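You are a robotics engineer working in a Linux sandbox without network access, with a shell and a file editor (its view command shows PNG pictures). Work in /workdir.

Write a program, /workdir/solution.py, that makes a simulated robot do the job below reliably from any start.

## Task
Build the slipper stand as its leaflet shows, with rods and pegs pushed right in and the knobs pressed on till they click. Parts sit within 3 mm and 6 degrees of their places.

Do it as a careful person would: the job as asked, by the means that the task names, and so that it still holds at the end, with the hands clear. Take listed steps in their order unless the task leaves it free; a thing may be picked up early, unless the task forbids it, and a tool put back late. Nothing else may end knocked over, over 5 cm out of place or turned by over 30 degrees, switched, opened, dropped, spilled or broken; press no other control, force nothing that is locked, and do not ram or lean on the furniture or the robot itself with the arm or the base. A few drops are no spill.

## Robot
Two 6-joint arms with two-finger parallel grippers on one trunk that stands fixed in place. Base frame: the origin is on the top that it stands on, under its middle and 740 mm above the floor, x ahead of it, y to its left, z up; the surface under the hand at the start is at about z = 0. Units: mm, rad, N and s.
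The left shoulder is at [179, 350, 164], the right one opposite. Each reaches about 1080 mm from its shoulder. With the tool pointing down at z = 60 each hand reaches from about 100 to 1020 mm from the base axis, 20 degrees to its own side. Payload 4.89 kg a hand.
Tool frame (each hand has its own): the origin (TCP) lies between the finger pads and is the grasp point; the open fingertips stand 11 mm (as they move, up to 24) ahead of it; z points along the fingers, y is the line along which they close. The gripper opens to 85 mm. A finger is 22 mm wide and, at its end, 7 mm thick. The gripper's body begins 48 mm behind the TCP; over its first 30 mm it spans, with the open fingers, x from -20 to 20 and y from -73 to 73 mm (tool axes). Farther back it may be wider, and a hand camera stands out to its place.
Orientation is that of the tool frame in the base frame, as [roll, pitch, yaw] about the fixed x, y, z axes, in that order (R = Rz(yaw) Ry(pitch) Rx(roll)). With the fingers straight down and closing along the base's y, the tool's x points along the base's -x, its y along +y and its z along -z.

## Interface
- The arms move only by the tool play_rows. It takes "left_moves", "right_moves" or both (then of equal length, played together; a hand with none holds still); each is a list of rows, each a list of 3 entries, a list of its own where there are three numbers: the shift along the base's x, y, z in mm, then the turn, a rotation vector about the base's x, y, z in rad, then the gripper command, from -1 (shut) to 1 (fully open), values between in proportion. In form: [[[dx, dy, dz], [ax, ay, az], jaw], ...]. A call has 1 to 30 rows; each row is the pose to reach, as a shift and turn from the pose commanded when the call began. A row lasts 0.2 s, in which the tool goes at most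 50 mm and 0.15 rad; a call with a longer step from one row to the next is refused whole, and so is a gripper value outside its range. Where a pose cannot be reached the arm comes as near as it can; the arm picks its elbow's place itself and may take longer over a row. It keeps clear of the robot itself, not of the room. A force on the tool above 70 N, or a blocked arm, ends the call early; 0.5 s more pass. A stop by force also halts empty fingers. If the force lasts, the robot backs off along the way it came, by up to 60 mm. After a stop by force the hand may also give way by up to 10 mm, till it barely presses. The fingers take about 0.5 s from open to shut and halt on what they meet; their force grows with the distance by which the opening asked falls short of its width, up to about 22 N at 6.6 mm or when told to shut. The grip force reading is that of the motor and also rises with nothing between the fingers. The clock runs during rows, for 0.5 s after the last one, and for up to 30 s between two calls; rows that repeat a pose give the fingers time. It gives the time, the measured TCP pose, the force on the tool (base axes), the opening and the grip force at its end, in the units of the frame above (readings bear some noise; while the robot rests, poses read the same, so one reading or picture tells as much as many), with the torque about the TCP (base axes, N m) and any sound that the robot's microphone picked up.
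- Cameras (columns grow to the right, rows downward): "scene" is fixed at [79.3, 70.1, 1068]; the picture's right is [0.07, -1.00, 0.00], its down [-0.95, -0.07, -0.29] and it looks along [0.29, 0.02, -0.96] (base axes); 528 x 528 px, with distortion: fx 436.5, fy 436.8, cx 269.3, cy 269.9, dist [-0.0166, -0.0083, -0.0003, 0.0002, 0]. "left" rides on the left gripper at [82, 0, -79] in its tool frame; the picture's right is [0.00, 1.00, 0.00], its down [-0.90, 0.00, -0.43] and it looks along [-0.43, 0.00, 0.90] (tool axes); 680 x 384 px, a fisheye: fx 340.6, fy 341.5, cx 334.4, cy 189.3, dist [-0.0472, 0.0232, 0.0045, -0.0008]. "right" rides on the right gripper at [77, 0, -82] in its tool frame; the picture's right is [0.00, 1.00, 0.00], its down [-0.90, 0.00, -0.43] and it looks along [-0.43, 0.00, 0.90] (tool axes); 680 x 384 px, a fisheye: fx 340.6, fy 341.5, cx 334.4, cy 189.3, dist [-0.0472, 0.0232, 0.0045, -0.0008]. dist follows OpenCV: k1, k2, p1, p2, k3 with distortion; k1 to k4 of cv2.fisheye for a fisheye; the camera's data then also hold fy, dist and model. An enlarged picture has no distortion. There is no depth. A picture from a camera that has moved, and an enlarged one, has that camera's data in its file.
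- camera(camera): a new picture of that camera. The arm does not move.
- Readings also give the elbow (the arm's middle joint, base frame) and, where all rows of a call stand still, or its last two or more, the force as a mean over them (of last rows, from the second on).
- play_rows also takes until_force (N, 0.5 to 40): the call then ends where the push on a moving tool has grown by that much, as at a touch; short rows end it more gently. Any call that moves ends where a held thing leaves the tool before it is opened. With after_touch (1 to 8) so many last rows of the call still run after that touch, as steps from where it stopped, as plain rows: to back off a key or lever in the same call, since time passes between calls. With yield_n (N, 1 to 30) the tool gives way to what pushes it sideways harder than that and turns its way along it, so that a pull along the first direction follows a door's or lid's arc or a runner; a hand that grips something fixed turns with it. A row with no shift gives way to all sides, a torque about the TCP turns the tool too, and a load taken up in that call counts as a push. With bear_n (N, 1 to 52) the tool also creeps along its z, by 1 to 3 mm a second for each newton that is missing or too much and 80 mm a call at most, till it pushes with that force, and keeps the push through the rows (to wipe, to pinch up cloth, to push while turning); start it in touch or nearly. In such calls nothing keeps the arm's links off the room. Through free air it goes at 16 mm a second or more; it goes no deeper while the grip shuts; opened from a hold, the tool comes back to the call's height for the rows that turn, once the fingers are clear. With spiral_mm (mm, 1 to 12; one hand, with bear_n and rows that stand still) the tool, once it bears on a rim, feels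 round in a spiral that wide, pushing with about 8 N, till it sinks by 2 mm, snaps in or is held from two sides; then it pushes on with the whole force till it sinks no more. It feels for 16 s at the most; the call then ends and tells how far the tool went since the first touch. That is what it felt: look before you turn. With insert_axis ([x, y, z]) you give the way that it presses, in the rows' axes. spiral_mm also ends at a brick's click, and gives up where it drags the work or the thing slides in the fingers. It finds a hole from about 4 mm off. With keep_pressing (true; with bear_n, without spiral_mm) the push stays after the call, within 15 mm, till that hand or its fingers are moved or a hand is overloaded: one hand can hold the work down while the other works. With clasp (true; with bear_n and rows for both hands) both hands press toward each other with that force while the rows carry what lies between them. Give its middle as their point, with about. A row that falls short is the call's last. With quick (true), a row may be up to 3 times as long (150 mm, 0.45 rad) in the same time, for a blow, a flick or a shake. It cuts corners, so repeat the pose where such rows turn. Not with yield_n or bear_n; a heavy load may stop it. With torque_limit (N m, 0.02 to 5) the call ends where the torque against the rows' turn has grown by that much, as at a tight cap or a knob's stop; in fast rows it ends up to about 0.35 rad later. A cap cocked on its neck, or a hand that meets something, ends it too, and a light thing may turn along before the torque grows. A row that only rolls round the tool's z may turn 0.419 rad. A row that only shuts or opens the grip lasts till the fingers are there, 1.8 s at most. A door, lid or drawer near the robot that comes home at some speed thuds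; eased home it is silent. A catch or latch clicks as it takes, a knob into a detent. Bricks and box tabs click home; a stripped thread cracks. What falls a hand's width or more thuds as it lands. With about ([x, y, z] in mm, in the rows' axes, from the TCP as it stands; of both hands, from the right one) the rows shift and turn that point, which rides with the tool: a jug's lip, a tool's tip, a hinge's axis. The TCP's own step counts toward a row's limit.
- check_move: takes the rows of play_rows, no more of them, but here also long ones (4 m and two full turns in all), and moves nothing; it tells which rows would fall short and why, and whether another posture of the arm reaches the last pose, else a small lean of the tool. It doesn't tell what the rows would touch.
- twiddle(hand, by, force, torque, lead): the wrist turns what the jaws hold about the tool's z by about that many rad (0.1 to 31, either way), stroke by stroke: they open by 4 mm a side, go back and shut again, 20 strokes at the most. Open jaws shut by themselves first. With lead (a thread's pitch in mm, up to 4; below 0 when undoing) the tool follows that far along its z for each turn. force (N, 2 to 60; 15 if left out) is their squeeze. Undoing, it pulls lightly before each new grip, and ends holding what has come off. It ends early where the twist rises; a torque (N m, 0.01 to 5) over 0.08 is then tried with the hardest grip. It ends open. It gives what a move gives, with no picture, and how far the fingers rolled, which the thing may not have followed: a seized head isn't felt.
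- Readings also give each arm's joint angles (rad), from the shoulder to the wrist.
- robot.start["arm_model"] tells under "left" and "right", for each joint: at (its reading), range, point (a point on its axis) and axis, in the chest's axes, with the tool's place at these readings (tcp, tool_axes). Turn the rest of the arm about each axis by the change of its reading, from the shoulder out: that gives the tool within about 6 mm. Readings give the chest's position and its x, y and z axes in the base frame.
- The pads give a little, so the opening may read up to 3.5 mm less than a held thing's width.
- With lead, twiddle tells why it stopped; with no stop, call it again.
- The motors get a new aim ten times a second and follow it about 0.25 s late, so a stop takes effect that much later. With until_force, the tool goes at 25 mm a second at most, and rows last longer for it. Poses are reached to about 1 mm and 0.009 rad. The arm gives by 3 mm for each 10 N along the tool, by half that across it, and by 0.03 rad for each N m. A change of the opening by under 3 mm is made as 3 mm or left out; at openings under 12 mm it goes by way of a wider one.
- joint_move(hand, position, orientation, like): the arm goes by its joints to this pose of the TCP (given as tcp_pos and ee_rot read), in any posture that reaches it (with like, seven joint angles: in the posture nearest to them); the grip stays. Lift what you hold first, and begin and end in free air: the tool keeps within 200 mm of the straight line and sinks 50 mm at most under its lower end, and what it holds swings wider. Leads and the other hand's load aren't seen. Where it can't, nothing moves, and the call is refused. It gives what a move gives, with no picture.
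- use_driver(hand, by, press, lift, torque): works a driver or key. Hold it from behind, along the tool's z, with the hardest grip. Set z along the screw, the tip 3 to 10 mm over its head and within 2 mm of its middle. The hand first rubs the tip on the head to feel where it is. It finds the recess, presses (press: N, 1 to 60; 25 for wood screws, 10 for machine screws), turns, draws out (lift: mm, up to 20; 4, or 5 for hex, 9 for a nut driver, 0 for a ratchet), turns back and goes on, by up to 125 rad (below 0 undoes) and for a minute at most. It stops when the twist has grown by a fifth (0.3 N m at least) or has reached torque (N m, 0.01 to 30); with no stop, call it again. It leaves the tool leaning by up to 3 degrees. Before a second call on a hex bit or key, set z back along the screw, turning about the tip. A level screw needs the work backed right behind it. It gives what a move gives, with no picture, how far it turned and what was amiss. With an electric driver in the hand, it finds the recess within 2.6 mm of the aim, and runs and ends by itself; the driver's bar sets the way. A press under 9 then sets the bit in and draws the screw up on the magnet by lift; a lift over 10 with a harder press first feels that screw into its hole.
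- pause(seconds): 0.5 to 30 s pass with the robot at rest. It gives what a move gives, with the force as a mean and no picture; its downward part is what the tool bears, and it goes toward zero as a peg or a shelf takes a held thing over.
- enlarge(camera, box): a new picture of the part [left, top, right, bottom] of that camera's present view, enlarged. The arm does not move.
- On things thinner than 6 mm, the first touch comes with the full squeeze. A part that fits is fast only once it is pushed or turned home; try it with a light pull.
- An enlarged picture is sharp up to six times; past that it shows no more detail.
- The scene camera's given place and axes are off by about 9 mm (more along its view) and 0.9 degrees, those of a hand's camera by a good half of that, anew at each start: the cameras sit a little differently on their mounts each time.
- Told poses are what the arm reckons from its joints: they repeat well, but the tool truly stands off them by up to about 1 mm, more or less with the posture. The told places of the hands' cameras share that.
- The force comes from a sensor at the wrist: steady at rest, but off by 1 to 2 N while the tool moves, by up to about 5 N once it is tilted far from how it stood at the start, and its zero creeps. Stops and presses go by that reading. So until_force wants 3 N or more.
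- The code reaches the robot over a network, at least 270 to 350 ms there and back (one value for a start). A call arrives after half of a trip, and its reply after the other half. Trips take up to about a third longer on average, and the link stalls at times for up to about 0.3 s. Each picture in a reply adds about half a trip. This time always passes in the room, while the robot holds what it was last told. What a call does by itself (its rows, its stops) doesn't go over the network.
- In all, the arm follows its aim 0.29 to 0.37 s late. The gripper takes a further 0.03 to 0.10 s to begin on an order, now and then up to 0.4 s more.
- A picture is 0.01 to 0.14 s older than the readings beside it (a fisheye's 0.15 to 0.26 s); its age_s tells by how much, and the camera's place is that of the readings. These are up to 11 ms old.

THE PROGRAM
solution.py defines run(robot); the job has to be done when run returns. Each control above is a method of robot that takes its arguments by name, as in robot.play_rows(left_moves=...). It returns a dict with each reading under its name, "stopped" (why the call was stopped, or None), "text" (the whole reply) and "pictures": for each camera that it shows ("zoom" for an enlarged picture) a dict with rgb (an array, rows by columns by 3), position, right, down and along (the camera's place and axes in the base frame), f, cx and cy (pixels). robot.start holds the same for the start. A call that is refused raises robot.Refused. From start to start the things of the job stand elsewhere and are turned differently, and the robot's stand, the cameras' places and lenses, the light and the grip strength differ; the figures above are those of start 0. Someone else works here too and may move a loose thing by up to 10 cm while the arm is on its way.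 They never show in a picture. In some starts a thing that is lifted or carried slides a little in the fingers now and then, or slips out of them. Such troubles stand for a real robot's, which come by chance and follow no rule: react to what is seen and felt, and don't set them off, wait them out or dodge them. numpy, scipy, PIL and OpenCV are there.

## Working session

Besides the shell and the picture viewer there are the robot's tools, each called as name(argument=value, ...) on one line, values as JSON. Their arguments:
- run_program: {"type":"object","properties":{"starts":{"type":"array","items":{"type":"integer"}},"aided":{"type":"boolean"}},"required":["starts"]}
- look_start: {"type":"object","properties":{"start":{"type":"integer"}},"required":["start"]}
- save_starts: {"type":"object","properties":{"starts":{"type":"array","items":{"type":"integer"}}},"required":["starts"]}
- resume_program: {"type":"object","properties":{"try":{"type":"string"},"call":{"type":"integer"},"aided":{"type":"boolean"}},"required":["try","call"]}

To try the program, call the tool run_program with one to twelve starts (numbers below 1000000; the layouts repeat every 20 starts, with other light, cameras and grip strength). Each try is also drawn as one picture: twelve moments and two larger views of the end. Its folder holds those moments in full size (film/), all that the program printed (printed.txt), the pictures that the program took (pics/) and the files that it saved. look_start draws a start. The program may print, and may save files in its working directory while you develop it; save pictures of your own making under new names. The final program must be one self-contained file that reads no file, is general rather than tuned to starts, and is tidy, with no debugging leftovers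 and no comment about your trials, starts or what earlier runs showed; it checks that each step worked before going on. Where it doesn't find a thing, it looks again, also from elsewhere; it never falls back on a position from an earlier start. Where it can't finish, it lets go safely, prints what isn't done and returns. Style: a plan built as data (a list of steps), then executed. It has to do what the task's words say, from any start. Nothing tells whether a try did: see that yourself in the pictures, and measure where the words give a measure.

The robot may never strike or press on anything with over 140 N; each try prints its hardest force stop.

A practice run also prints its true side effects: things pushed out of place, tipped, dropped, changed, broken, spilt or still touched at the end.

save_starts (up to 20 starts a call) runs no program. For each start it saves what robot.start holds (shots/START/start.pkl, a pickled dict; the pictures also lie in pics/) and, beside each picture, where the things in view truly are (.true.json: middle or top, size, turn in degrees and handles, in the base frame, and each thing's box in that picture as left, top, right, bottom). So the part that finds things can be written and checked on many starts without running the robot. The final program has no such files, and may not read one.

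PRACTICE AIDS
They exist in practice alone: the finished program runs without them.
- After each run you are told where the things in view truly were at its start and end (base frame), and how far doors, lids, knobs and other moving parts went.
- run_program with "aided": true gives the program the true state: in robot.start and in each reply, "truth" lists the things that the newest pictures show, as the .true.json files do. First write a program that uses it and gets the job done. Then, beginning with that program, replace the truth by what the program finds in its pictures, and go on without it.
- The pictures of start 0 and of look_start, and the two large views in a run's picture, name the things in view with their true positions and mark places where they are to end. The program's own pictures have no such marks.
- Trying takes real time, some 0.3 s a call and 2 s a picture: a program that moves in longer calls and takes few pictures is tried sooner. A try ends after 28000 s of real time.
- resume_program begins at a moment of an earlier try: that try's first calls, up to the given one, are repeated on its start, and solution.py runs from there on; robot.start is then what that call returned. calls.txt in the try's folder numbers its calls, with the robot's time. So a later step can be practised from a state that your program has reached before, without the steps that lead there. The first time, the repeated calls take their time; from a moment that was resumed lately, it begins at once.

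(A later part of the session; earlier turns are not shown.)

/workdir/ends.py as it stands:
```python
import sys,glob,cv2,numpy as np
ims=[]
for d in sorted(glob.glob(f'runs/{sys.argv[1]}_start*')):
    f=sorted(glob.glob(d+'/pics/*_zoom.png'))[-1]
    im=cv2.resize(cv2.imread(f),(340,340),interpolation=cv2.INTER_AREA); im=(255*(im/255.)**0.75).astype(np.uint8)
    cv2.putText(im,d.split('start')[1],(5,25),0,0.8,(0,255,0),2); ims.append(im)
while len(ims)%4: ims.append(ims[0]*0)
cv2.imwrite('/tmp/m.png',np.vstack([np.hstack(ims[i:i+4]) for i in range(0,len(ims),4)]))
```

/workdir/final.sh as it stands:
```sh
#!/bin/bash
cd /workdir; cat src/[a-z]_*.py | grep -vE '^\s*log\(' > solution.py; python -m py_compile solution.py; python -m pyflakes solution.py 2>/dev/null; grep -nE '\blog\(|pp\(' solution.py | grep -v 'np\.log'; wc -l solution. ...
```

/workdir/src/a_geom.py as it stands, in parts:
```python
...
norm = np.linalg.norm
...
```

resume_program(try="055_start204", call=517)

```text
start 204: the program ran to its end; ended at 941 s after 48 calls; force stops 0; side effects: none; picture: runs/068_start204/film.png
truly, at the start (base frame, mm): slipper stand base middle [307.0, -22.0, 12.0], turned -56.0 degrees; heel plate middle [433.0, 231.0, 20.0], turned -91.0 degrees; cross rail middle [399.0, -338.0, 20.0], turned -91.0 degrees; slipper sign middle [470.0, -280.0, 22.0], turned -91.0 degrees; side board middle [432.0, 403.0, 86.0], turned -91.0 degrees; brass rod middle [289.0, -338.0, 22.0], turned -1.0 degrees; locking peg middle [308.0, 214.0, 22.0], turned 179.0 degrees; side board middle [430.0, 343.0, 86.0], turned -91.0 degrees; brass rod middle [334.0, -339.0, 22.0], turned -1.0 degrees; locking peg middle [468.0, -420.0, 22.0], turned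 -173.0 degrees; rod knob middle [312.0, 376.0, 22.0], turned -1.0 degrees; rod knob middle [311.0, 306.0, 22.0], turned -1.0 degrees; slipper stand leaflet middle [610.0, -28.0, 133.0], turned -91.0 degrees; rod tray middle [381.0, -338.0, 10.0], turned -91.0 degrees; board tray middle [394.0, 292.0, 11.0], turned -91.0 degrees
truly, at the end (base frame, mm): slipper stand base middle [396.0, -21.0, 12.0], turned -92.0 degrees; heel plate middle [397.0, -22.0, 33.0], turned -91.0 degrees; cross rail middle [396.0, -22.0, 141.0], turned -92.0 degrees; slipper sign middle [396.0, -23.0, 155.0], turned -92.0 degrees; side board middle [399.0, 59.0, 88.0], turned -92.0 degrees; brass rod middle [451.0, -26.0, 115.0], turned -2.0 degrees; locking peg middle [400.0, 68.0, 152.0], turned 178.0 degrees; side board middle [394.0, -103.0, 88.0], turned -92.0 degrees; brass rod middle [342.0, -23.0, 115.0], turned -2.0 degrees; locking peg middle [394.0, -112.0, 152.0], turned -2.0 degrees; rod knob middle [346.0, 80.0, 115.0], turned -2.0 degrees; rod knob middle [454.0, 76.0, 115.0], turned -2.0 degrees; board tray middle [394.0, 292.0, 11.0], turned -91.0 degrees; rod tray middle [381.0, -338.0, 10.0], turned -91.0 degrees; slipper stand leaflet middle [610.0, -28.0, 133.0], turned -91.0 degrees
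                                                                                                                                                                                                                                                                                                                                                                                                                                                                                                                                                                                                                                                                                                                                                                                                                                                                                                                                                                                                                                                                                                                                                                                                                                                                                                                                                                                                                                                                                                                                                                                                                                                                                                                                                                                                                                                                                                                                                                                                                                                                                                                                                                                                                                                                                                                                                                                                                                                                                                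                                                                                                
[]
```

```bash
cd /workdir && cp -r src src_v10 && ./final.sh && awk 'length>120' solution.py
```

```text
1705 solution.py
```

run_program(starts=[312,313,314,315,316,317,318,319,320,330,324,326])

```text
start 312: the program ran to its end; ended at 994 s after 551 calls; force stops 0; side effects: none; picture: runs/069_start312/film.png
truly, at the start (base frame, mm): slipper stand base middle [242.0, -7.0, 12.0], turned -43.0 degrees; heel plate middle [409.0, 259.0, 20.0], turned -86.0 degrees; cross rail middle [427.0, -311.0, 20.0], turned -86.0 degrees; slipper sign middle [493.0, -246.0, 22.0], turned -86.0 degrees; side board middle [392.0, 431.0, 86.0], turned -86.0 degrees; brass rod middle [317.0, -321.0, 22.0], turned 4.0 degrees; locking peg middle [286.0, 231.0, 22.0], turned -175.0 degrees; side board middle [397.0, 371.0, 86.0], turned -86.0 degrees; brass rod middle [362.0, -318.0, 22.0], turned 4.0 degrees; locking peg middle [503.0, -386.0, 22.0], turned -168.0 degrees; rod knob middle [276.0, 393.0, 22.0], turned 4.0 degrees; rod knob middle [281.0, 323.0, 22.0], turned 4.0 degrees; slipper stand leaflet middle [609.0, 18.0, 133.0], turned -86.0 degrees; rod tray middle [409.0, -312.0, 10.0], turned -86.0 degrees; board tray middle [365.0, 317.0, 11.0], turned -86.0 degrees; blue plug middle [571.0, -698.0, 8.0], turned -90.0 degrees
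truly, at the end (base frame, mm): slipper stand base middle [395.0, 7.0, 12.0], turned -87.0 degrees; heel plate middle [394.0, 8.0, 33.0], turned -87.0 degrees; cross rail middle [396.0, 7.0, 141.0], turned -87.0 degrees; slipper sign middle [396.0, 7.0, 155.0], turned -87.0 degrees; side board middle [390.0, 88.0, 88.0], turned -87.0 degrees; brass rod middle [342.0, 1.0, 115.0], turned 3.0 degrees; locking peg middle [391.0, 97.0, 152.0], turned -179.0 degrees; side board middle [400.0, -74.0, 88.0], turned -87.0 degrees; brass rod middle [448.0, 8.0, 115.0], turned 3.0 degrees; locking peg middle [401.0, -83.0, 152.0], turned -176.0 degrees; rod knob middle [336.0, 104.0, 115.0], turned -177.0 degrees; rod knob middle [442.0, 110.0, 115.0], turned -177.0 degrees; board tray middle [365.0, 317.0, 11.0], turned -86.0 degrees; rod tray middle [409.0, -312.0, 10.0], turned -86.0 degrees
The slipper stand is built.

start 313: the program ran to its end; ended at 954 s after 562 calls; force stops 0; side effects: none; picture: runs/069_start313/film.png
truly, at the start (base frame, mm): slipper stand base middle [296.0, 48.0, 12.0], turned -94.0 degrees; heel plate middle [365.0, 274.0, 20.0], turned -90.0 degrees; cross rail middle [344.0, -296.0, 20.0], turned -90.0 degrees; slipper sign middle [414.0, -236.0, 22.0], turned -90.0 degrees; side board middle [359.0, 446.0, 86.0], turned -90.0 degrees; brass rod middle [234.0, -299.0, 22.0], turned 0.0 degrees; locking peg middle [240.0, 254.0, 22.0], turned -179.0 degrees; side board middle [360.0, 386.0, 86.0], turned -90.0 degrees; brass rod middle [279.0, -299.0, 22.0], turned 0.0 degrees; locking peg middle [415.0, -376.0, 22.0], turned -172.0 degrees; rod knob middle [241.0, 416.0, 22.0], turned 0.0 degrees;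 rod knob middle [241.0, 346.0, 22.0], turned 1.0 degrees; slipper stand leaflet middle [548.0, 20.0, 133.0], turned -90.0 degrees; rod tray middle [326.0, -296.0, 10.0], turned -90.0 degrees; board tray middle [325.0, 334.0, 11.0], turned -90.0 degrees
truly, at the end (base frame, mm): slipper stand base middle [338.0, 19.0, 12.0], turned -89.0 degrees; heel plate middle [337.0, 20.0, 33.0], turned -89.0 degrees; cross rail middle [338.0, 20.0, 141.0], turned -89.0 degrees; slipper sign middle [337.0, 21.0, 155.0], turned -89.0 degrees; side board middle [337.0, 100.0, 88.0], turned -89.0 degrees; brass rod middle [392.0, 18.0, 115.0], turned -179.0 degrees; locking peg middle [336.0, 110.0, 152.0], turned 2.0 degrees; side board middle [340.0, -62.0, 88.0], turned -89.0 degrees; brass rod middle [285.0, 15.0, 115.0], turned 1.0 degrees; locking peg middle [339.0, -70.0, 152.0], turned -179.0 degrees; rod knob middle [283.0, 118.0, 115.0], turned -179.0 degrees; rod knob middle [390.0, 120.0, 115.0], turned -179.0 degrees; board tray middle [325.0, 334.0, 11.0], turned -90.0 degrees; rod tray middle [326.0, -296.0, 10.0], turned -90.0 degrees; slipper stand leaflet middle [548.0, 20.0, 133.0], turned -90.0 degrees
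The slipper stand is built.

start 314: the program ran to its end; ended at 1011 s after 628 calls; force stops 0; side effects: none; picture: runs/069_start314/film.png
truly, at the start (base frame, mm): slipper stand base middle [186.0, -14.0, 12.0], turned -102.0 degrees; heel plate middle [313.0, 254.0, 20.0], turned -90.0 degrees; cross rail middle [319.0, -295.0, 19.0], turned 90.0 degrees; slipper sign middle [361.0, -256.0, 22.0], turned -90.0 degrees; side board middle [307.0, 427.0, 86.0], turned -90.0 degrees; brass rod middle [180.0, -318.0, 22.0], turned 0.0 degrees; locking peg middle [188.0, 234.0, 22.0], turned -179.0 degrees; side board middle [307.0, 366.0, 86.0], turned -90.0 degrees; brass rod middle [225.0, -318.0, 22.0], turned 0.0 degrees; locking peg middle [361.0, -396.0, 22.0], turned -172.0 degrees; rod knob middle [188.0, 397.0, 22.0], turned 0.0 degrees; rod knob middle [188.0, 327.0, 22.0], turned 0.0 degrees; slipper stand leaflet middle [495.0, 0.0, 133.0], turned -90.0 degrees; rod tray middle [273.0, -316.0, 10.0], turned -90.0 degrees; blue plug middle [471.0, -697.0, 8.0], turned -90.0 degrees; board tray middle [272.0, 315.0, 11.0], turned -90.0 degrees
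truly, at the end (base frame, mm): slipper stand base middle [281.0, 2.0, 12.0], turned -82.0 degrees; heel plate middle [281.0, 1.0, 33.0], turned -82.0 degrees; cross rail middle [281.0, 1.0, 141.0], turned 98.0 degrees; slipper sign middle [281.0, 1.0, 155.0], turned -82.0 degrees; side board middle [270.0, 81.0, 88.0], turned -81.0 degrees; brass rod middle [336.0, 7.0, 115.0], turned 8.0 degrees; locking peg middle [269.0, 90.0, 152.0], turned 8.0 degrees; side board middle [293.0, -79.0, 88.0], turned -81.0 degrees; brass rod middle [229.0, -9.0, 115.0], turned -172.0 degrees; locking peg middle [294.0, -88.0, 152.0], turned -172.0 degrees; rod knob middle [214.0, 92.0, 115.0], turned -172.0 degrees; rod knob middle [320.0, 109.0, 115.0], turned -172.0 degrees; board tray middle [272.0, 315.0, 11.0], turned -90.0 degrees; rod tray middle [272.0, -316.0, 10.0], turned -90.0 degrees; slipper stand leaflet middle [495.0, 0.0, 133.0], turned -90.0 degrees
The slipper stand is built.

start 315: the program ran to its end; ended at 955 s after 546 calls; force stops 0; side effects: none; picture: runs/069_start315/film.png
truly, at the start (base frame, mm): slipper stand base middle [257.0, 113.0, 12.0], turned -99.0 degrees; heel plate middle [392.0, 375.0, 20.0], turned -92.0 degrees; cross rail middle [353.0, -195.0, 20.0], turned -92.0 degrees; slipper sign middle [425.0, -137.0, 22.0], turned -92.0 degrees; side board middle [392.0, 547.0, 86.0], turned -92.0 degrees; brass rod middle [243.0, -194.0, 22.0], turned -2.0 degrees; locking peg middle [266.0, 358.0, 22.0], turned 179.0 degrees; side board middle [390.0, 487.0, 86.0], turned -92.0 degrees; brass rod middle [288.0, -195.0, 22.0], turned -2.0 degrees; locking peg middle [421.0, -277.0, 22.0], turned -173.0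 degrees; rod knob middle [272.0, 521.0, 22.0], turned -1.0 degrees; rod knob middle [270.0, 451.0, 22.0], turned -1.0 degrees; slipper stand leaflet middle [566.0, 114.0, 133.0], turned -92.0 degrees; rod tray middle [335.0, -194.0, 10.0], turned -92.0 degrees; board tray middle [353.0, 436.0, 11.0], turned -92.0 degrees
truly, at the end (base frame, mm): slipper stand base middle [359.0, 119.0, 12.0], turned -91.0 degrees; heel plate middle [360.0, 120.0, 33.0], turned -91.0 degrees; cross rail middle [359.0, 118.0, 141.0], turned -91.0 degrees; slipper sign middle [358.0, 117.0, 155.0], turned -91.0 degrees; side board middle [361.0, 199.0, 88.0], turned -91.0 degrees; brass rod middle [413.0, 115.0, 115.0], turned -1.0 degrees; locking peg middle [362.0, 208.0, 152.0], turned -1.0 degrees; side board middle [358.0, 38.0, 88.0], turned -91.0 degrees; brass rod middle [305.0, 117.0, 115.0], turned -1.0 degrees; locking peg middle [358.0, 28.0, 152.0], turned -1.0 degrees; rod knob middle [307.0, 220.0, 115.0], turned 179.0 degrees; rod knob middle [415.0, 218.0, 115.0], turned 179.0 degrees; board tray middle [354.0, 436.0, 11.0], turned -92.0 degrees; rod tray middle [335.0, -194.0, 10.0], turned -92.0 degrees; slipper stand leaflet middle [566.0, 114.0, 133.0], turned -92.0 degrees
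The slipper stand is built.

start 316: the program ran to its end; ended at 1070 s after 581 calls; force stops 0; side effects: none; picture: runs/069_start316/film.png
truly, at the start (base frame, mm): slipper stand base middle [221.0, 122.0, 12.0], turned 84.0 degrees; heel plate middle [361.0, 372.0, 20.0], turned -88.0 degrees; cross rail middle [363.0, -199.0, 20.0], turned -88.0 degrees; slipper sign middle [431.0, -136.0, 22.0], turned -88.0 degrees; side board middle [349.0, 543.0, 86.0], turned -88.0 degrees; brass rod middle [253.0, -206.0, 22.0], turned 2.0 degrees; locking peg middle [237.0, 346.0, 22.0], turned -177.0 degrees; side board middle [351.0, 483.0, 86.0], turned -88.0 degrees; brass rod middle [298.0, -204.0, 22.0], turned 2.0 degrees; locking peg middle [437.0, -276.0, 22.0], turned -169.0 degrees; rod knob middle [231.0, 509.0, 22.0], turned 3.0 degrees; rod knob middle [234.0, 439.0, 22.0], turned 3.0 degrees; slipper stand leaflet middle [554.0, 125.0, 133.0], turned -88.0 degrees; rod tray middle [345.0, -200.0, 10.0], turned -88.0 degrees; board tray middle [318.0, 430.0, 11.0], turned -88.0 degrees
truly, at the end (base frame, mm): slipper stand base middle [345.0, 117.0, 12.0], turned -87.0 degrees; heel plate middle [344.0, 117.0, 33.0], turned -87.0 degrees; cross rail middle [345.0, 116.0, 141.0], turned -87.0 degrees; slipper sign middle [344.0, 115.0, 155.0], turned -88.0 degrees; side board middle [341.0, 197.0, 88.0], turned -87.0 degrees; brass rod middle [400.0, 116.0, 115.0], turned 3.0 degrees; locking peg middle [342.0, 206.0, 152.0], turned 2.0 degrees; side board middle [349.0, 36.0, 88.0], turned -87.0 degrees; brass rod middle [291.0, 112.0, 115.0], turned 2.0 degrees; locking peg middle [349.0, 26.0, 152.0], turned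 2.0 degrees; rod knob middle [287.0, 214.0, 115.0], turned -178.0 degrees; rod knob middle [395.0, 219.0, 115.0], turned -177.0 degrees; board tray middle [319.0, 430.0, 11.0], turned -88.0 degrees; rod tray middle [345.0, -200.0, 10.0], turned -88.0 degrees; slipper stand leaflet middle [554.0, 125.0, 133.0], turned -88.0 degrees
The slipper stand is built.

start 317: the program ran to its end; ended at 1019 s after 560 calls; force stops 0; side effects: none; picture: runs/069_start317/film.png
truly, at the start (base frame, mm): slipper stand base middle [272.0, -2.0, 12.0], turned 12.0 degrees; heel plate middle [409.0, 257.0, 20.0], turned -86.0 degrees; cross rail middle [427.0, -313.0, 20.0], turned -86.0 degrees; slipper sign middle [493.0, -248.0, 22.0], turned -86.0 degrees; side board middle [391.0, 428.0, 86.0], turned -86.0 degrees; brass rod middle [317.0, -323.0, 22.0], turned 4.0 degrees; locking peg middle [285.0, 228.0, 22.0], turned -175.0 degrees; side board middle [396.0, 369.0, 86.0], turned -86.0 degrees; brass rod middle [362.0, -320.0, 22.0], turned 4.0 degrees; locking peg middle [503.0, -388.0, 22.0], turned -168.0 degrees; rod knob middle [275.0, 391.0, 22.0], turned 4.0 degrees; rod knob middle [280.0, 321.0, 22.0], turned 4.0 degrees; slipper stand leaflet middle [608.0, 16.0, 133.0], turned -86.0 degrees; rod tray middle [409.0, -314.0, 10.0], turned -86.0 degrees; board tray middle [364.0, 314.0, 11.0], turned -86.0 degrees
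truly, at the end (base frame, mm): slipper stand base middle [389.0, 1.0, 12.0], turned -85.0 degrees; heel plate middle [389.0, 1.0, 33.0], turned -84.0 degrees; cross rail middle [389.0, 1.0, 141.0], turned -85.0 degrees; slipper sign middle [389.0, 0.0, 155.0], turned -85.0 degrees; side board middle [382.0, 82.0, 88.0], turned -85.0 degrees; brass rod middle [336.0, -6.0, 115.0], turned 5.0 degrees; locking peg middle [382.0, 90.0, 152.0], turned -175.0 degrees; side board middle [396.0, -80.0, 88.0], turned -85.0 degrees; brass rod middle [443.0, 3.0, 115.0], turned 5.0 degrees; locking peg middle [398.0, -89.0, 152.0], turned 5.0 degrees; rod knob middle [327.0, 96.0, 115.0], turned -175.0 degrees; rod knob middle [434.0, 106.0, 115.0], turned -175.0 degrees; board tray middle [365.0, 314.0, 11.0], turned -86.0 degrees; rod tray middle [409.0, -314.0, 10.0], turned -86.0 degrees
The slipper stand is built.

start 318: the program ran to its end; ended at 956 s after 570 calls; force stops 0; side effects: none; picture: runs/069_start318/film.png
truly, at the start (base frame, mm): slipper stand base middle [305.0, 118.0, 12.0], turned -118.0 degrees; heel plate middle [438.0, 373.0, 20.0], turned -89.0 degrees; cross rail middle [432.0, -155.0, 20.0], turned -85.0 degrees; slipper sign middle [496.0, -136.0, 22.0], turned -89.0 degrees; side board middle [429.0, 545.0, 86.0], turned -89.0 degrees; brass rod middle [317.0, -202.0, 22.0], turned 1.0 degrees; locking peg middle [313.0, 351.0, 22.0], turned -178.0 degrees; side board middle [430.0, 485.0, 86.0], turned -89.0 degrees; brass rod middle [362.0, -201.0, 22.0], turned 1.0 degrees; locking peg middle [499.0, -276.0, 22.0], turned -171.0 degrees; rod knob middle [311.0, 513.0, 22.0], turned 1.0 degrees; rod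 knob middle [312.0, 443.0, 22.0], turned 2.0 degrees; slipper stand leaflet middle [625.0, 122.0, 133.0], turned -89.0 degrees; rod tray middle [409.0, -198.0, 10.0], turned -89.0 degrees; board tray middle [396.0, 432.0, 11.0], turned -89.0 degrees
truly, at the end (base frame, mm): slipper stand base middle [413.0, 118.0, 12.0], turned -89.0 degrees; heel plate middle [413.0, 117.0, 33.0], turned -89.0 degrees; cross rail middle [413.0, 117.0, 141.0], turned -89.0 degrees; slipper sign middle [413.0, 116.0, 155.0], turned -89.0 degrees; side board middle [411.0, 199.0, 88.0], turned -89.0 degrees; brass rod middle [467.0, 117.0, 115.0], turned 2.0 degrees; locking peg middle [411.0, 207.0, 152.0], turned -178.0 degrees; side board middle [415.0, 37.0, 88.0], turned -89.0 degrees; brass rod middle [359.0, 114.0, 115.0], turned 1.0 degrees; locking peg middle [416.0, 27.0, 152.0], turned -178.0 degrees; rod knob middle [357.0, 216.0, 115.0], turned 1.0 degrees; rod knob middle [464.0, 219.0, 115.0], turned 2.0 degrees; board tray middle [396.0, 433.0, 11.0], turned -89.0 degrees; rod tray middle [410.0, -198.0, 10.0], turned -89.0 degrees
cross rail: the right hand was stopped: stopped in row 4 (right hand): the held thing left the tool; the commanded pose is now the measured one
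The slipper stand is built.

start 319: the program ran to its end; ended at 963 s after 573 calls; force stops 0; side effects: none; picture: runs/069_start319/film.png
truly, at the start (base frame, mm): slipper stand base middle [278.0, 151.0, 12.0], turned 149.0 degrees; heel plate middle [370.0, 377.0, 20.0], turned -91.0 degrees; cross rail middle [334.0, -192.0, 20.0], turned -91.0 degrees; slipper sign middle [405.0, -134.0, 22.0], turned -91.0 degrees; side board middle [369.0, 549.0, 86.0], turned -91.0 degrees; brass rod middle [223.0, -192.0, 22.0], turned -1.0 degrees; locking peg middle [244.0, 360.0, 22.0], turned 179.0 degrees; side board middle [367.0, 489.0, 86.0], turned -91.0 degrees; brass rod middle [268.0, -193.0, 22.0], turned -1.0 degrees; locking peg middle [402.0, -274.0, 22.0], turned -173.0 degrees; rod knob middle [249.0, 523.0, 22.0], turned -1.0 degrees; rod knob middle [247.0, 453.0, 22.0], turned -1.0 degrees; slipper stand leaflet middle [545.0, 118.0, 133.0], turned -91.0 degrees; board tray middle [331.0, 438.0, 11.0], turned -91.0 degrees; rod tray middle [316.0, -192.0, 10.0], turned -91.0 degrees
truly, at the end (base frame, mm): slipper stand base middle [334.0, 119.0, 12.0], turned -91.0 degrees; heel plate middle [334.0, 119.0, 33.0], turned -92.0 degrees; cross rail middle [334.0, 118.0, 141.0], turned -91.0 degrees; slipper sign middle [334.0, 118.0, 155.0], turned -92.0 degrees; side board middle [336.0, 200.0, 88.0], turned -91.0 degrees; brass rod middle [389.0, 115.0, 115.0], turned -1.0 degrees; locking peg middle [335.0, 208.0, 152.0], turned -2.0 degrees; side board middle [333.0, 38.0, 88.0], turned -91.0 degrees; brass rod middle [281.0, 117.0, 115.0], turned -1.0 degrees; locking peg middle [332.0, 28.0, 152.0],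 turned -2.0 degrees; rod knob middle [282.0, 219.0, 115.0], turned 179.0 degrees; rod knob middle [391.0, 218.0, 115.0], turned 179.0 degrees; board tray middle [331.0, 439.0, 11.0], turned -92.0 degrees; rod tray middle [316.0, -192.0, 10.0], turned -91.0 degrees; slipper stand leaflet middle [545.0, 118.0, 133.0], turned -91.0 degrees
The slipper stand is built.

start 320: the program ran to its end; ended at 905 s after 538 calls; force stops 0; side effects: none; picture: runs/069_start320/film.png
truly, at the start (base frame, mm): slipper stand base middle [355.0, 124.0, 12.0], turned -25.0 degrees; heel plate middle [436.0, 367.0, 20.0], turned -93.0 degrees; cross rail middle [388.0, -201.0, 20.0], turned -93.0 degrees; slipper sign middle [460.0, -145.0, 22.0], turned -93.0 degrees; side board middle [439.0, 539.0, 86.0], turned -93.0 degrees; brass rod middle [277.0, -199.0, 22.0], turned -3.0 degrees; locking peg middle [310.0, 353.0, 22.0], turned 178.0 degrees; side board middle [436.0, 479.0, 86.0], turned -93.0 degrees; brass rod middle [322.0, -201.0, 22.0], turned -3.0 degrees; locking peg middle [454.0, -285.0, 22.0], turned -174.0 degrees; rod knob middle [319.0, 515.0, 22.0], turned -2.0 degrees; rod knob middle [316.0, 445.0, 22.0], turned -2.0 degrees; slipper stand leaflet middle [606.0, 104.0, 133.0], turned -93.0 degrees; board tray middle [399.0, 429.0, 11.0], turned -93.0 degrees; rod tray middle [369.0, -201.0, 10.0], turned -93.0 degrees
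truly, at the end (base frame, mm): slipper stand base middle [392.0, 113.0, 12.0], turned -93.0 degrees; heel plate middle [391.0, 114.0, 33.0], turned -93.0 degrees; cross rail middle [392.0, 112.0, 141.0], turned -93.0 degrees; slipper sign middle [391.0, 113.0, 155.0], turned -93.0 degrees; side board middle [397.0, 194.0, 88.0], turned -93.0 degrees; brass rod middle [446.0, 108.0, 115.0], turned -3.0 degrees; locking peg middle [397.0, 202.0, 152.0], turned 177.0 degrees; side board middle [388.0, 32.0, 88.0], turned -93.0 degrees; brass rod middle [339.0, 113.0, 115.0], turned -3.0 degrees; locking peg middle [387.0, 22.0, 152.0], turned -3.0 degrees; rod knob middle [345.0, 216.0, 115.0], turned -3.0 degrees; rod knob middle [452.0, 210.0, 115.0], turned -3.0 degrees; board tray middle [399.0, 429.0, 11.0], turned -93.0 degrees; rod tray middle [369.0, -200.0, 10.0], turned -93.0 degrees
The slipper stand is built.

start 330: the program ran to its end; ended at 931 s after 547 calls; force stops 0; side effects: none; picture: runs/069_start330/film.png
truly, at the start (base frame, mm): slipper stand base middle [364.0, 156.0, 12.0], turned -84.0 degrees; heel plate middle [409.0, 391.0, 20.0], turned -90.0 degrees; cross rail middle [389.0, -179.0, 20.0], turned -90.0 degrees; slipper sign middle [458.0, -119.0, 22.0], turned -90.0 degrees; side board middle [404.0, 563.0, 86.0], turned -90.0 degrees; brass rod middle [278.0, -181.0, 22.0], turned 0.0 degrees; locking peg middle [284.0, 371.0, 22.0], turned -179.0 degrees; side board middle [404.0, 503.0, 86.0], turned -90.0 degrees; brass rod middle [323.0, -181.0, 22.0], turned 0.0 degrees; locking peg middle [459.0, -259.0, 22.0], turned -172.0 degrees; rod knob middle [285.0, 534.0, 22.0], turned 0.0 degrees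; rod knob middle [285.0, 464.0, 22.0], turned 1.0 degrees; slipper stand leaflet middle [592.0, 137.0, 133.0], turned -90.0 degrees; rod tray middle [370.0, -179.0, 10.0], turned -90.0 degrees; board tray middle [369.0, 451.0, 11.0], turned -90.0 degrees
truly, at the end (base frame, mm): slipper stand base middle [378.0, 135.0, 12.0], turned -88.0 degrees; heel plate middle [378.0, 135.0, 33.0], turned -87.0 degrees; cross rail middle [378.0, 134.0, 141.0], turned -88.0 degrees; slipper sign middle [378.0, 134.0, 155.0], turned -88.0 degrees; side board middle [374.0, 215.0, 88.0], turned -88.0 degrees; brass rod middle [431.0, 133.0, 115.0], turned 2.0 degrees; locking peg middle [373.0, 224.0, 152.0], turned 2.0 degrees; side board middle [381.0, 54.0, 88.0], turned -88.0 degrees; brass rod middle [323.0, 130.0, 115.0], turned 2.0 degrees; locking peg middle [381.0, 44.0, 152.0], turned -178.0 degrees; rod knob middle [319.0, 232.0, 115.0], turned 2.0 degrees; rod knob middle [427.0, 236.0, 115.0], turned -178.0 degrees; board tray middle [369.0, 452.0, 11.0], turned -90.0 degrees; rod tray middle [371.0, -179.0, 10.0], turned -90.0 degrees; slipper stand leaflet middle [592.0, 137.0, 133.0], turned -90.0 degrees
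The slipper stand is built.

start 324: the program ran to its end; ended at 1002 s after 547 calls; force stops 0; side effects: none; picture: runs/069_start324/film.png
truly, at the start (base frame, mm): slipper stand base middle [307.0, -22.0, 12.0], turned -56.0 degrees; heel plate middle [433.0, 231.0, 20.0], turned -91.0 degrees; cross rail middle [399.0, -338.0, 20.0], turned -91.0 degrees; slipper sign middle [470.0, -280.0, 22.0], turned -91.0 degrees; side board middle [432.0, 403.0, 86.0], turned -91.0 degrees; brass rod middle [289.0, -338.0, 22.0], turned -1.0 degrees; locking peg middle [308.0, 214.0, 22.0], turned 179.0 degrees; side board middle [430.0, 343.0, 86.0], turned -91.0 degrees; brass rod middle [334.0, -339.0, 22.0], turned -1.0 degrees; locking peg middle [468.0, -420.0, 22.0], turned -173.0 degrees; rod knob middle [312.0, 376.0, 22.0], turned -1.0 degrees; rod knob middle [311.0, 306.0, 22.0], turned -1.0 degrees; slipper stand leaflet middle [610.0, -28.0, 133.0], turned -91.0 degrees; rod tray middle [381.0, -338.0, 10.0], turned -91.0 degrees; board tray middle [394.0, 292.0, 11.0], turned -91.0 degrees
truly, at the end (base frame, mm): slipper stand base middle [389.0, -20.0, 12.0], turned -92.0 degrees; heel plate middle [389.0, -20.0, 33.0], turned -92.0 degrees; cross rail middle [390.0, -20.0, 141.0], turned -92.0 degrees; slipper sign middle [391.0, -20.0, 155.0], turned -92.0 degrees; side board middle [392.0, 61.0, 88.0], turned -92.0 degrees; brass rod middle [444.0, -24.0, 115.0], turned -2.0 degrees; locking peg middle [393.0, 70.0, 152.0], turned 178.0 degrees; side board middle [387.0, -101.0, 88.0], turned -92.0 degrees; brass rod middle [336.0, -22.0, 115.0], turned -2.0 degrees; locking peg middle [388.0, -111.0, 152.0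], turned -180.0 degrees; rod knob middle [339.0, 81.0, 115.0], turned -2.0 degrees; rod knob middle [447.0, 78.0, 115.0], turned -2.0 degrees; board tray middle [394.0, 292.0, 11.0], turned -91.0 degrees; rod tray middle [381.0, -338.0, 10.0], turned -91.0 degrees
The slipper stand is built.

start 326: the program ran to its end; ended at 968 s after 561 calls; force stops 0; side effects: none; picture: runs/069_start326/film.png
truly, at the start (base frame, mm): slipper stand base middle [220.0, 102.0, 12.0], turned 12.0 degrees; heel plate middle [402.0, 344.0, 20.0], turned -92.0 degrees; cross rail middle [355.0, -225.0, 20.0], turned -92.0 degrees; slipper sign middle [427.0, -168.0, 22.0], turned -92.0 degrees; side board middle [404.0, 516.0, 86.0], turned -93.0 degrees; brass rod middle [244.0, -222.0, 22.0], turned -2.0 degrees; locking peg middle [276.0, 329.0, 22.0], turned 178.0 degrees; side board middle [401.0, 456.0, 86.0], turned -92.0 degrees; brass rod middle [289.0, -224.0, 22.0], turned -2.0 degrees; locking peg middle [421.0, -307.0, 22.0], turned -174.0 degrees; rod knob middle [284.0, 492.0, 22.0], turned -2.0 degrees; rod knob middle [281.0, 422.0, 22.0], turned -2.0 degrees; slipper stand leaflet middle [572.0, 81.0, 133.0], turned -92.0 degrees; board tray middle [364.0, 406.0, 11.0], turned -93.0 degrees; rod tray middle [337.0, -224.0, 10.0], turned -92.0 degrees
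truly, at the end (base frame, mm): slipper stand base middle [360.0, 89.0, 12.0], turned -94.0 degrees; heel plate middle [360.0, 89.0, 33.0], turned -94.0 degrees; cross rail middle [359.0, 90.0, 141.0], turned -94.0 degrees; slipper sign middle [359.0, 90.0, 155.0], turned -93.0 degrees; side board middle [366.0, 170.0, 88.0], turned -94.0 degrees; brass rod middle [414.0, 83.0, 115.0], turned -4.0 degrees; locking peg middle [366.0, 179.0, 152.0], turned -5.0 degrees; side board middle [354.0, 9.0, 88.0], turned -94.0 degrees; brass rod middle [307.0, 91.0, 115.0], turned -4.0 degrees; locking peg middle [353.0, 0.0, 152.0], turned 176.0 degrees; rod knob middle [314.0, 193.0, 115.0], turned 176.0 degrees; rod knob middle [422.0, 185.0, 115.0], turned 176.0 degrees; board tray middle [364.0, 406.0, 11.0], turned -93.0 degrees; rod tray middle [337.0, -224.0, 10.0], turned -92.0 degrees; slipper stand leaflet middle [572.0, 81.0, 133.0], turned -92.0 degrees
The slipper stand is built.
```

```bash
cd /workdir; ls runs/069_start312 runs/069_start312/film; python ends.py 069; for d in runs/069_*; do echo $d $(grep -c . $d/printed.txt) $(cat $d/printed.txt | tr '\n' '|' | cut -c1-200); done
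```

```text
runs/069_start312:
calls.txt
film
film.png
pics
printed.txt
solution.py

runs/069_start312/film:
00_0s.png
01_41s.png
02_81s.png
03_121s.png
04_177s.png
05_247s.png
06_310s.png
07_431s.png
08_593s.png
09_744s.png
10_875s.png
11_994s.png
runs/069_start312 1 The slipper stand is built.|
runs/069_start313 1 The slipper stand is built.|
runs/069_start314 1 The slipper stand is built.|
runs/069_start315 1 The slipper stand is built.|
runs/069_start316 1 The slipper stand is built.|
runs/069_start317 1 The slipper stand is built.|
runs/069_start318 2 cross rail: the right hand was stopped: stopped in row 4 (right hand): the held thing left the tool; the commanded pose is now the measured one|The slipper stand is built.|
runs/069_start319 1 The slipper stand is built.|
runs/069_start320 1 The slipper stand is built.|
runs/069_start324 1 The slipper stand is built.|
runs/069_start326 1 The slipper stand is built.|
runs/069_start330 1 The slipper stand is built.|
```

View /tmp/m.png

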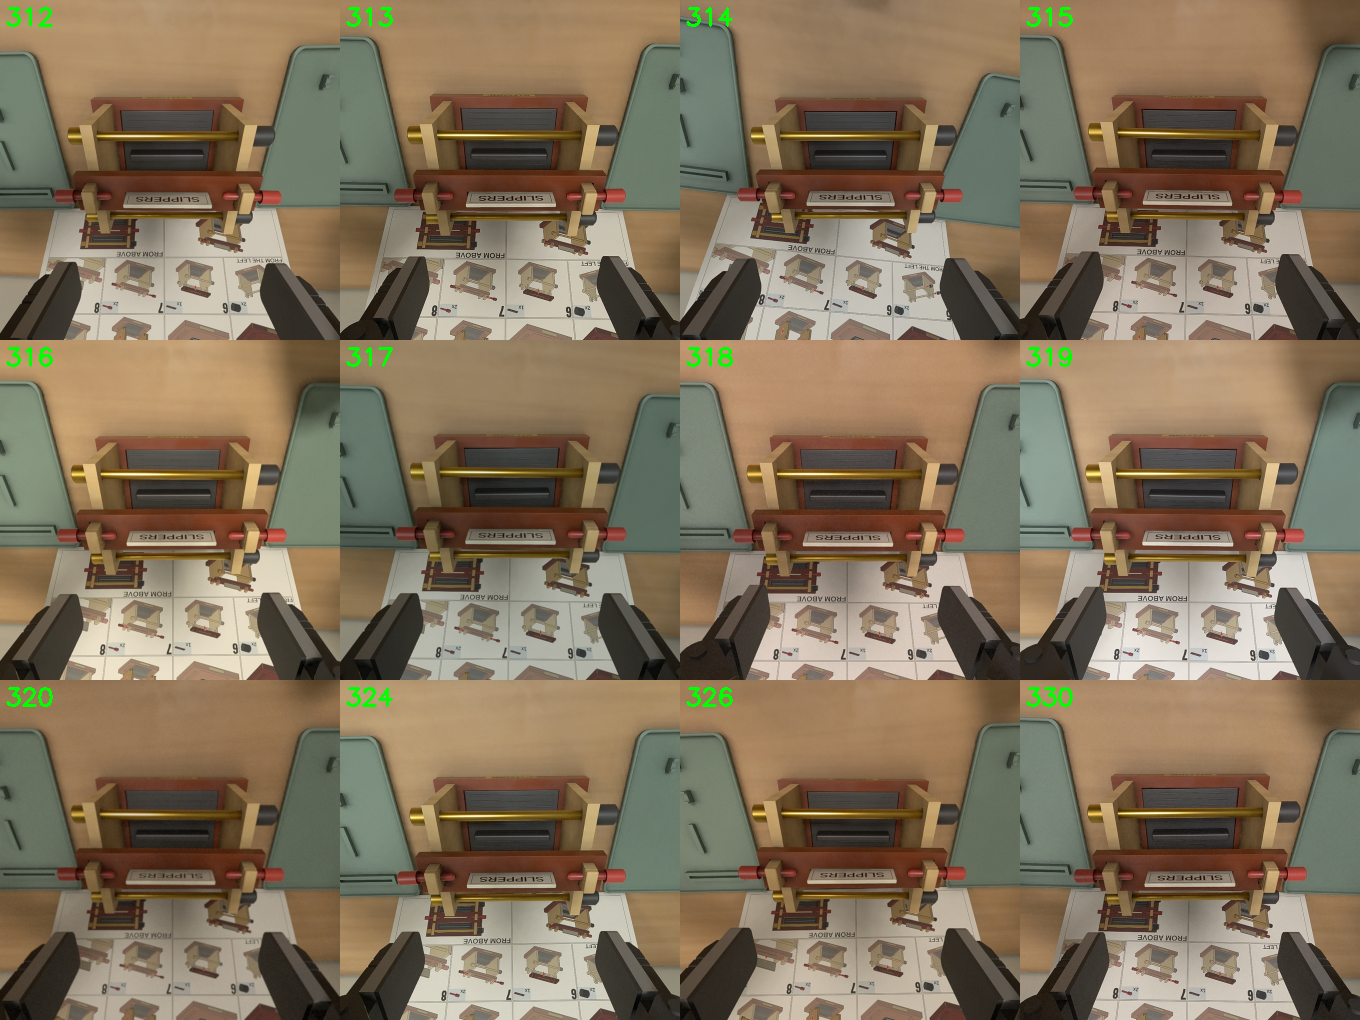

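```bash
cd /workdir && cat > chk.py <<'EOF'
import sys, numpy as np
# line: start bx by yaw | plate rail sign | 2 boards | 2 rods | 2 pegs | 2 knobs   (x y each)
SEATS=[[(0,0)],[(0,0)],[(0,0)]]+[[(81,0),(-81,0)]]*2+[[(2,54),(2,-54)]]*2+[[(90,0),(-90,0)]]*2+[[(-99.5,54),(-99.5,-54)]]*2
N='plate rail sign board board rod rod peg peg knob knob'.split()
for l in sys.stdin:
    v=[float(x) for x in l.replace('|',' ').split()]
    if not v: continue
    s,bx,by,yaw=v[:4]; P=np.array(v[4:]).reshape(-1,2)-(bx,by); best=None
    for a in np.radians(yaw+np.linspace(-.5,.5,11)):
        Q=P@np.array([[np.cos(a),-np.sin(a)],[np.sin(a),np.cos(a)]])
        e=np.array([min(np.linalg.norm(q-np.array(t)) for t in T) for q,T in zip(Q,SEATS)])
        if best is None or (e**2).sum()<(best**2).sum(): best=e
    print(int(s),'worst %.1f mm (%s)'%(best.max(),N[best.argmax()]))
EOF
python chk.py <<'EOF'
312 395 7 -87 394 8 396 7 396 7 390 88 400 -74 342 1 448 8 391 97 401 -83 336 104 442 110
313 338 19 -89 337 20 338 20 337 21 337 100 340 -62 392 18 285 15 336 110 339 -70 283 118 390 120
314 281 2 -82 281 1 281 1 281 1 270 81 293 -79 336 7 229 -9 269 90 294 -88 214 92 320 109
315 359 119 -91 360 120 359 118 358 117 361 199 358 38 413 115 305 117 362 208 358 28 307 220 415 218
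316 345 117 -87 344 117 345 116 344 115 341 197 349 36 400 116 291 112 342 206 349 26 287 214 395 219
317 389 1 -85 389 1 389 1 389 0 382 82 396 -80 336 -6 443 3 382 90 398 -89 327 96 434 106
318 413 118 -89 413 117 413 117 413 116 411 199 415 37 467 117 359 114 411 207 416 27 357 216 464 219
319 334 119 -91 334 119 334 118 334 118 336 200 333 38 389 115 281 117 335 208 332 28 282 219 391 218
320 392 113 -93 391 114 392 112 391 113 397 194 388 32 446 108 339 113 397 202 387 22 345 216 452 210
330 378 135 -88 378 135 378 134 378 134 374 215 381 54 431 133 323 130 373 224 381 44 319 232 427 236
324 389 -20 -92 389 -20 390 -20 391 -20 392 61 387 -101 444 -24 336 -22 393 70 388 -111 339 81 447 78
326 360 89 -94 360 89 359 90 359 90 366 170 354 9 414 83 307 91 366 179 353 0 314 193 422 185
EOF
```

```text
312 worst 1.4 mm (plate)
313 worst 2.2 mm (sign)
314 worst 1.8 mm (rod)
315 worst 2.2 mm (sign)
316 worst 2.2 mm (sign)
317 worst 1.2 mm (peg)
318 worst 2.0 mm (sign)
319 worst 1.5 mm (rod)
320 worst 1.5 mm (rod)
330 worst 2.6 mm (rod)
324 worst 2.1 mm (peg)
326 worst 1.4 mm (rail)
```

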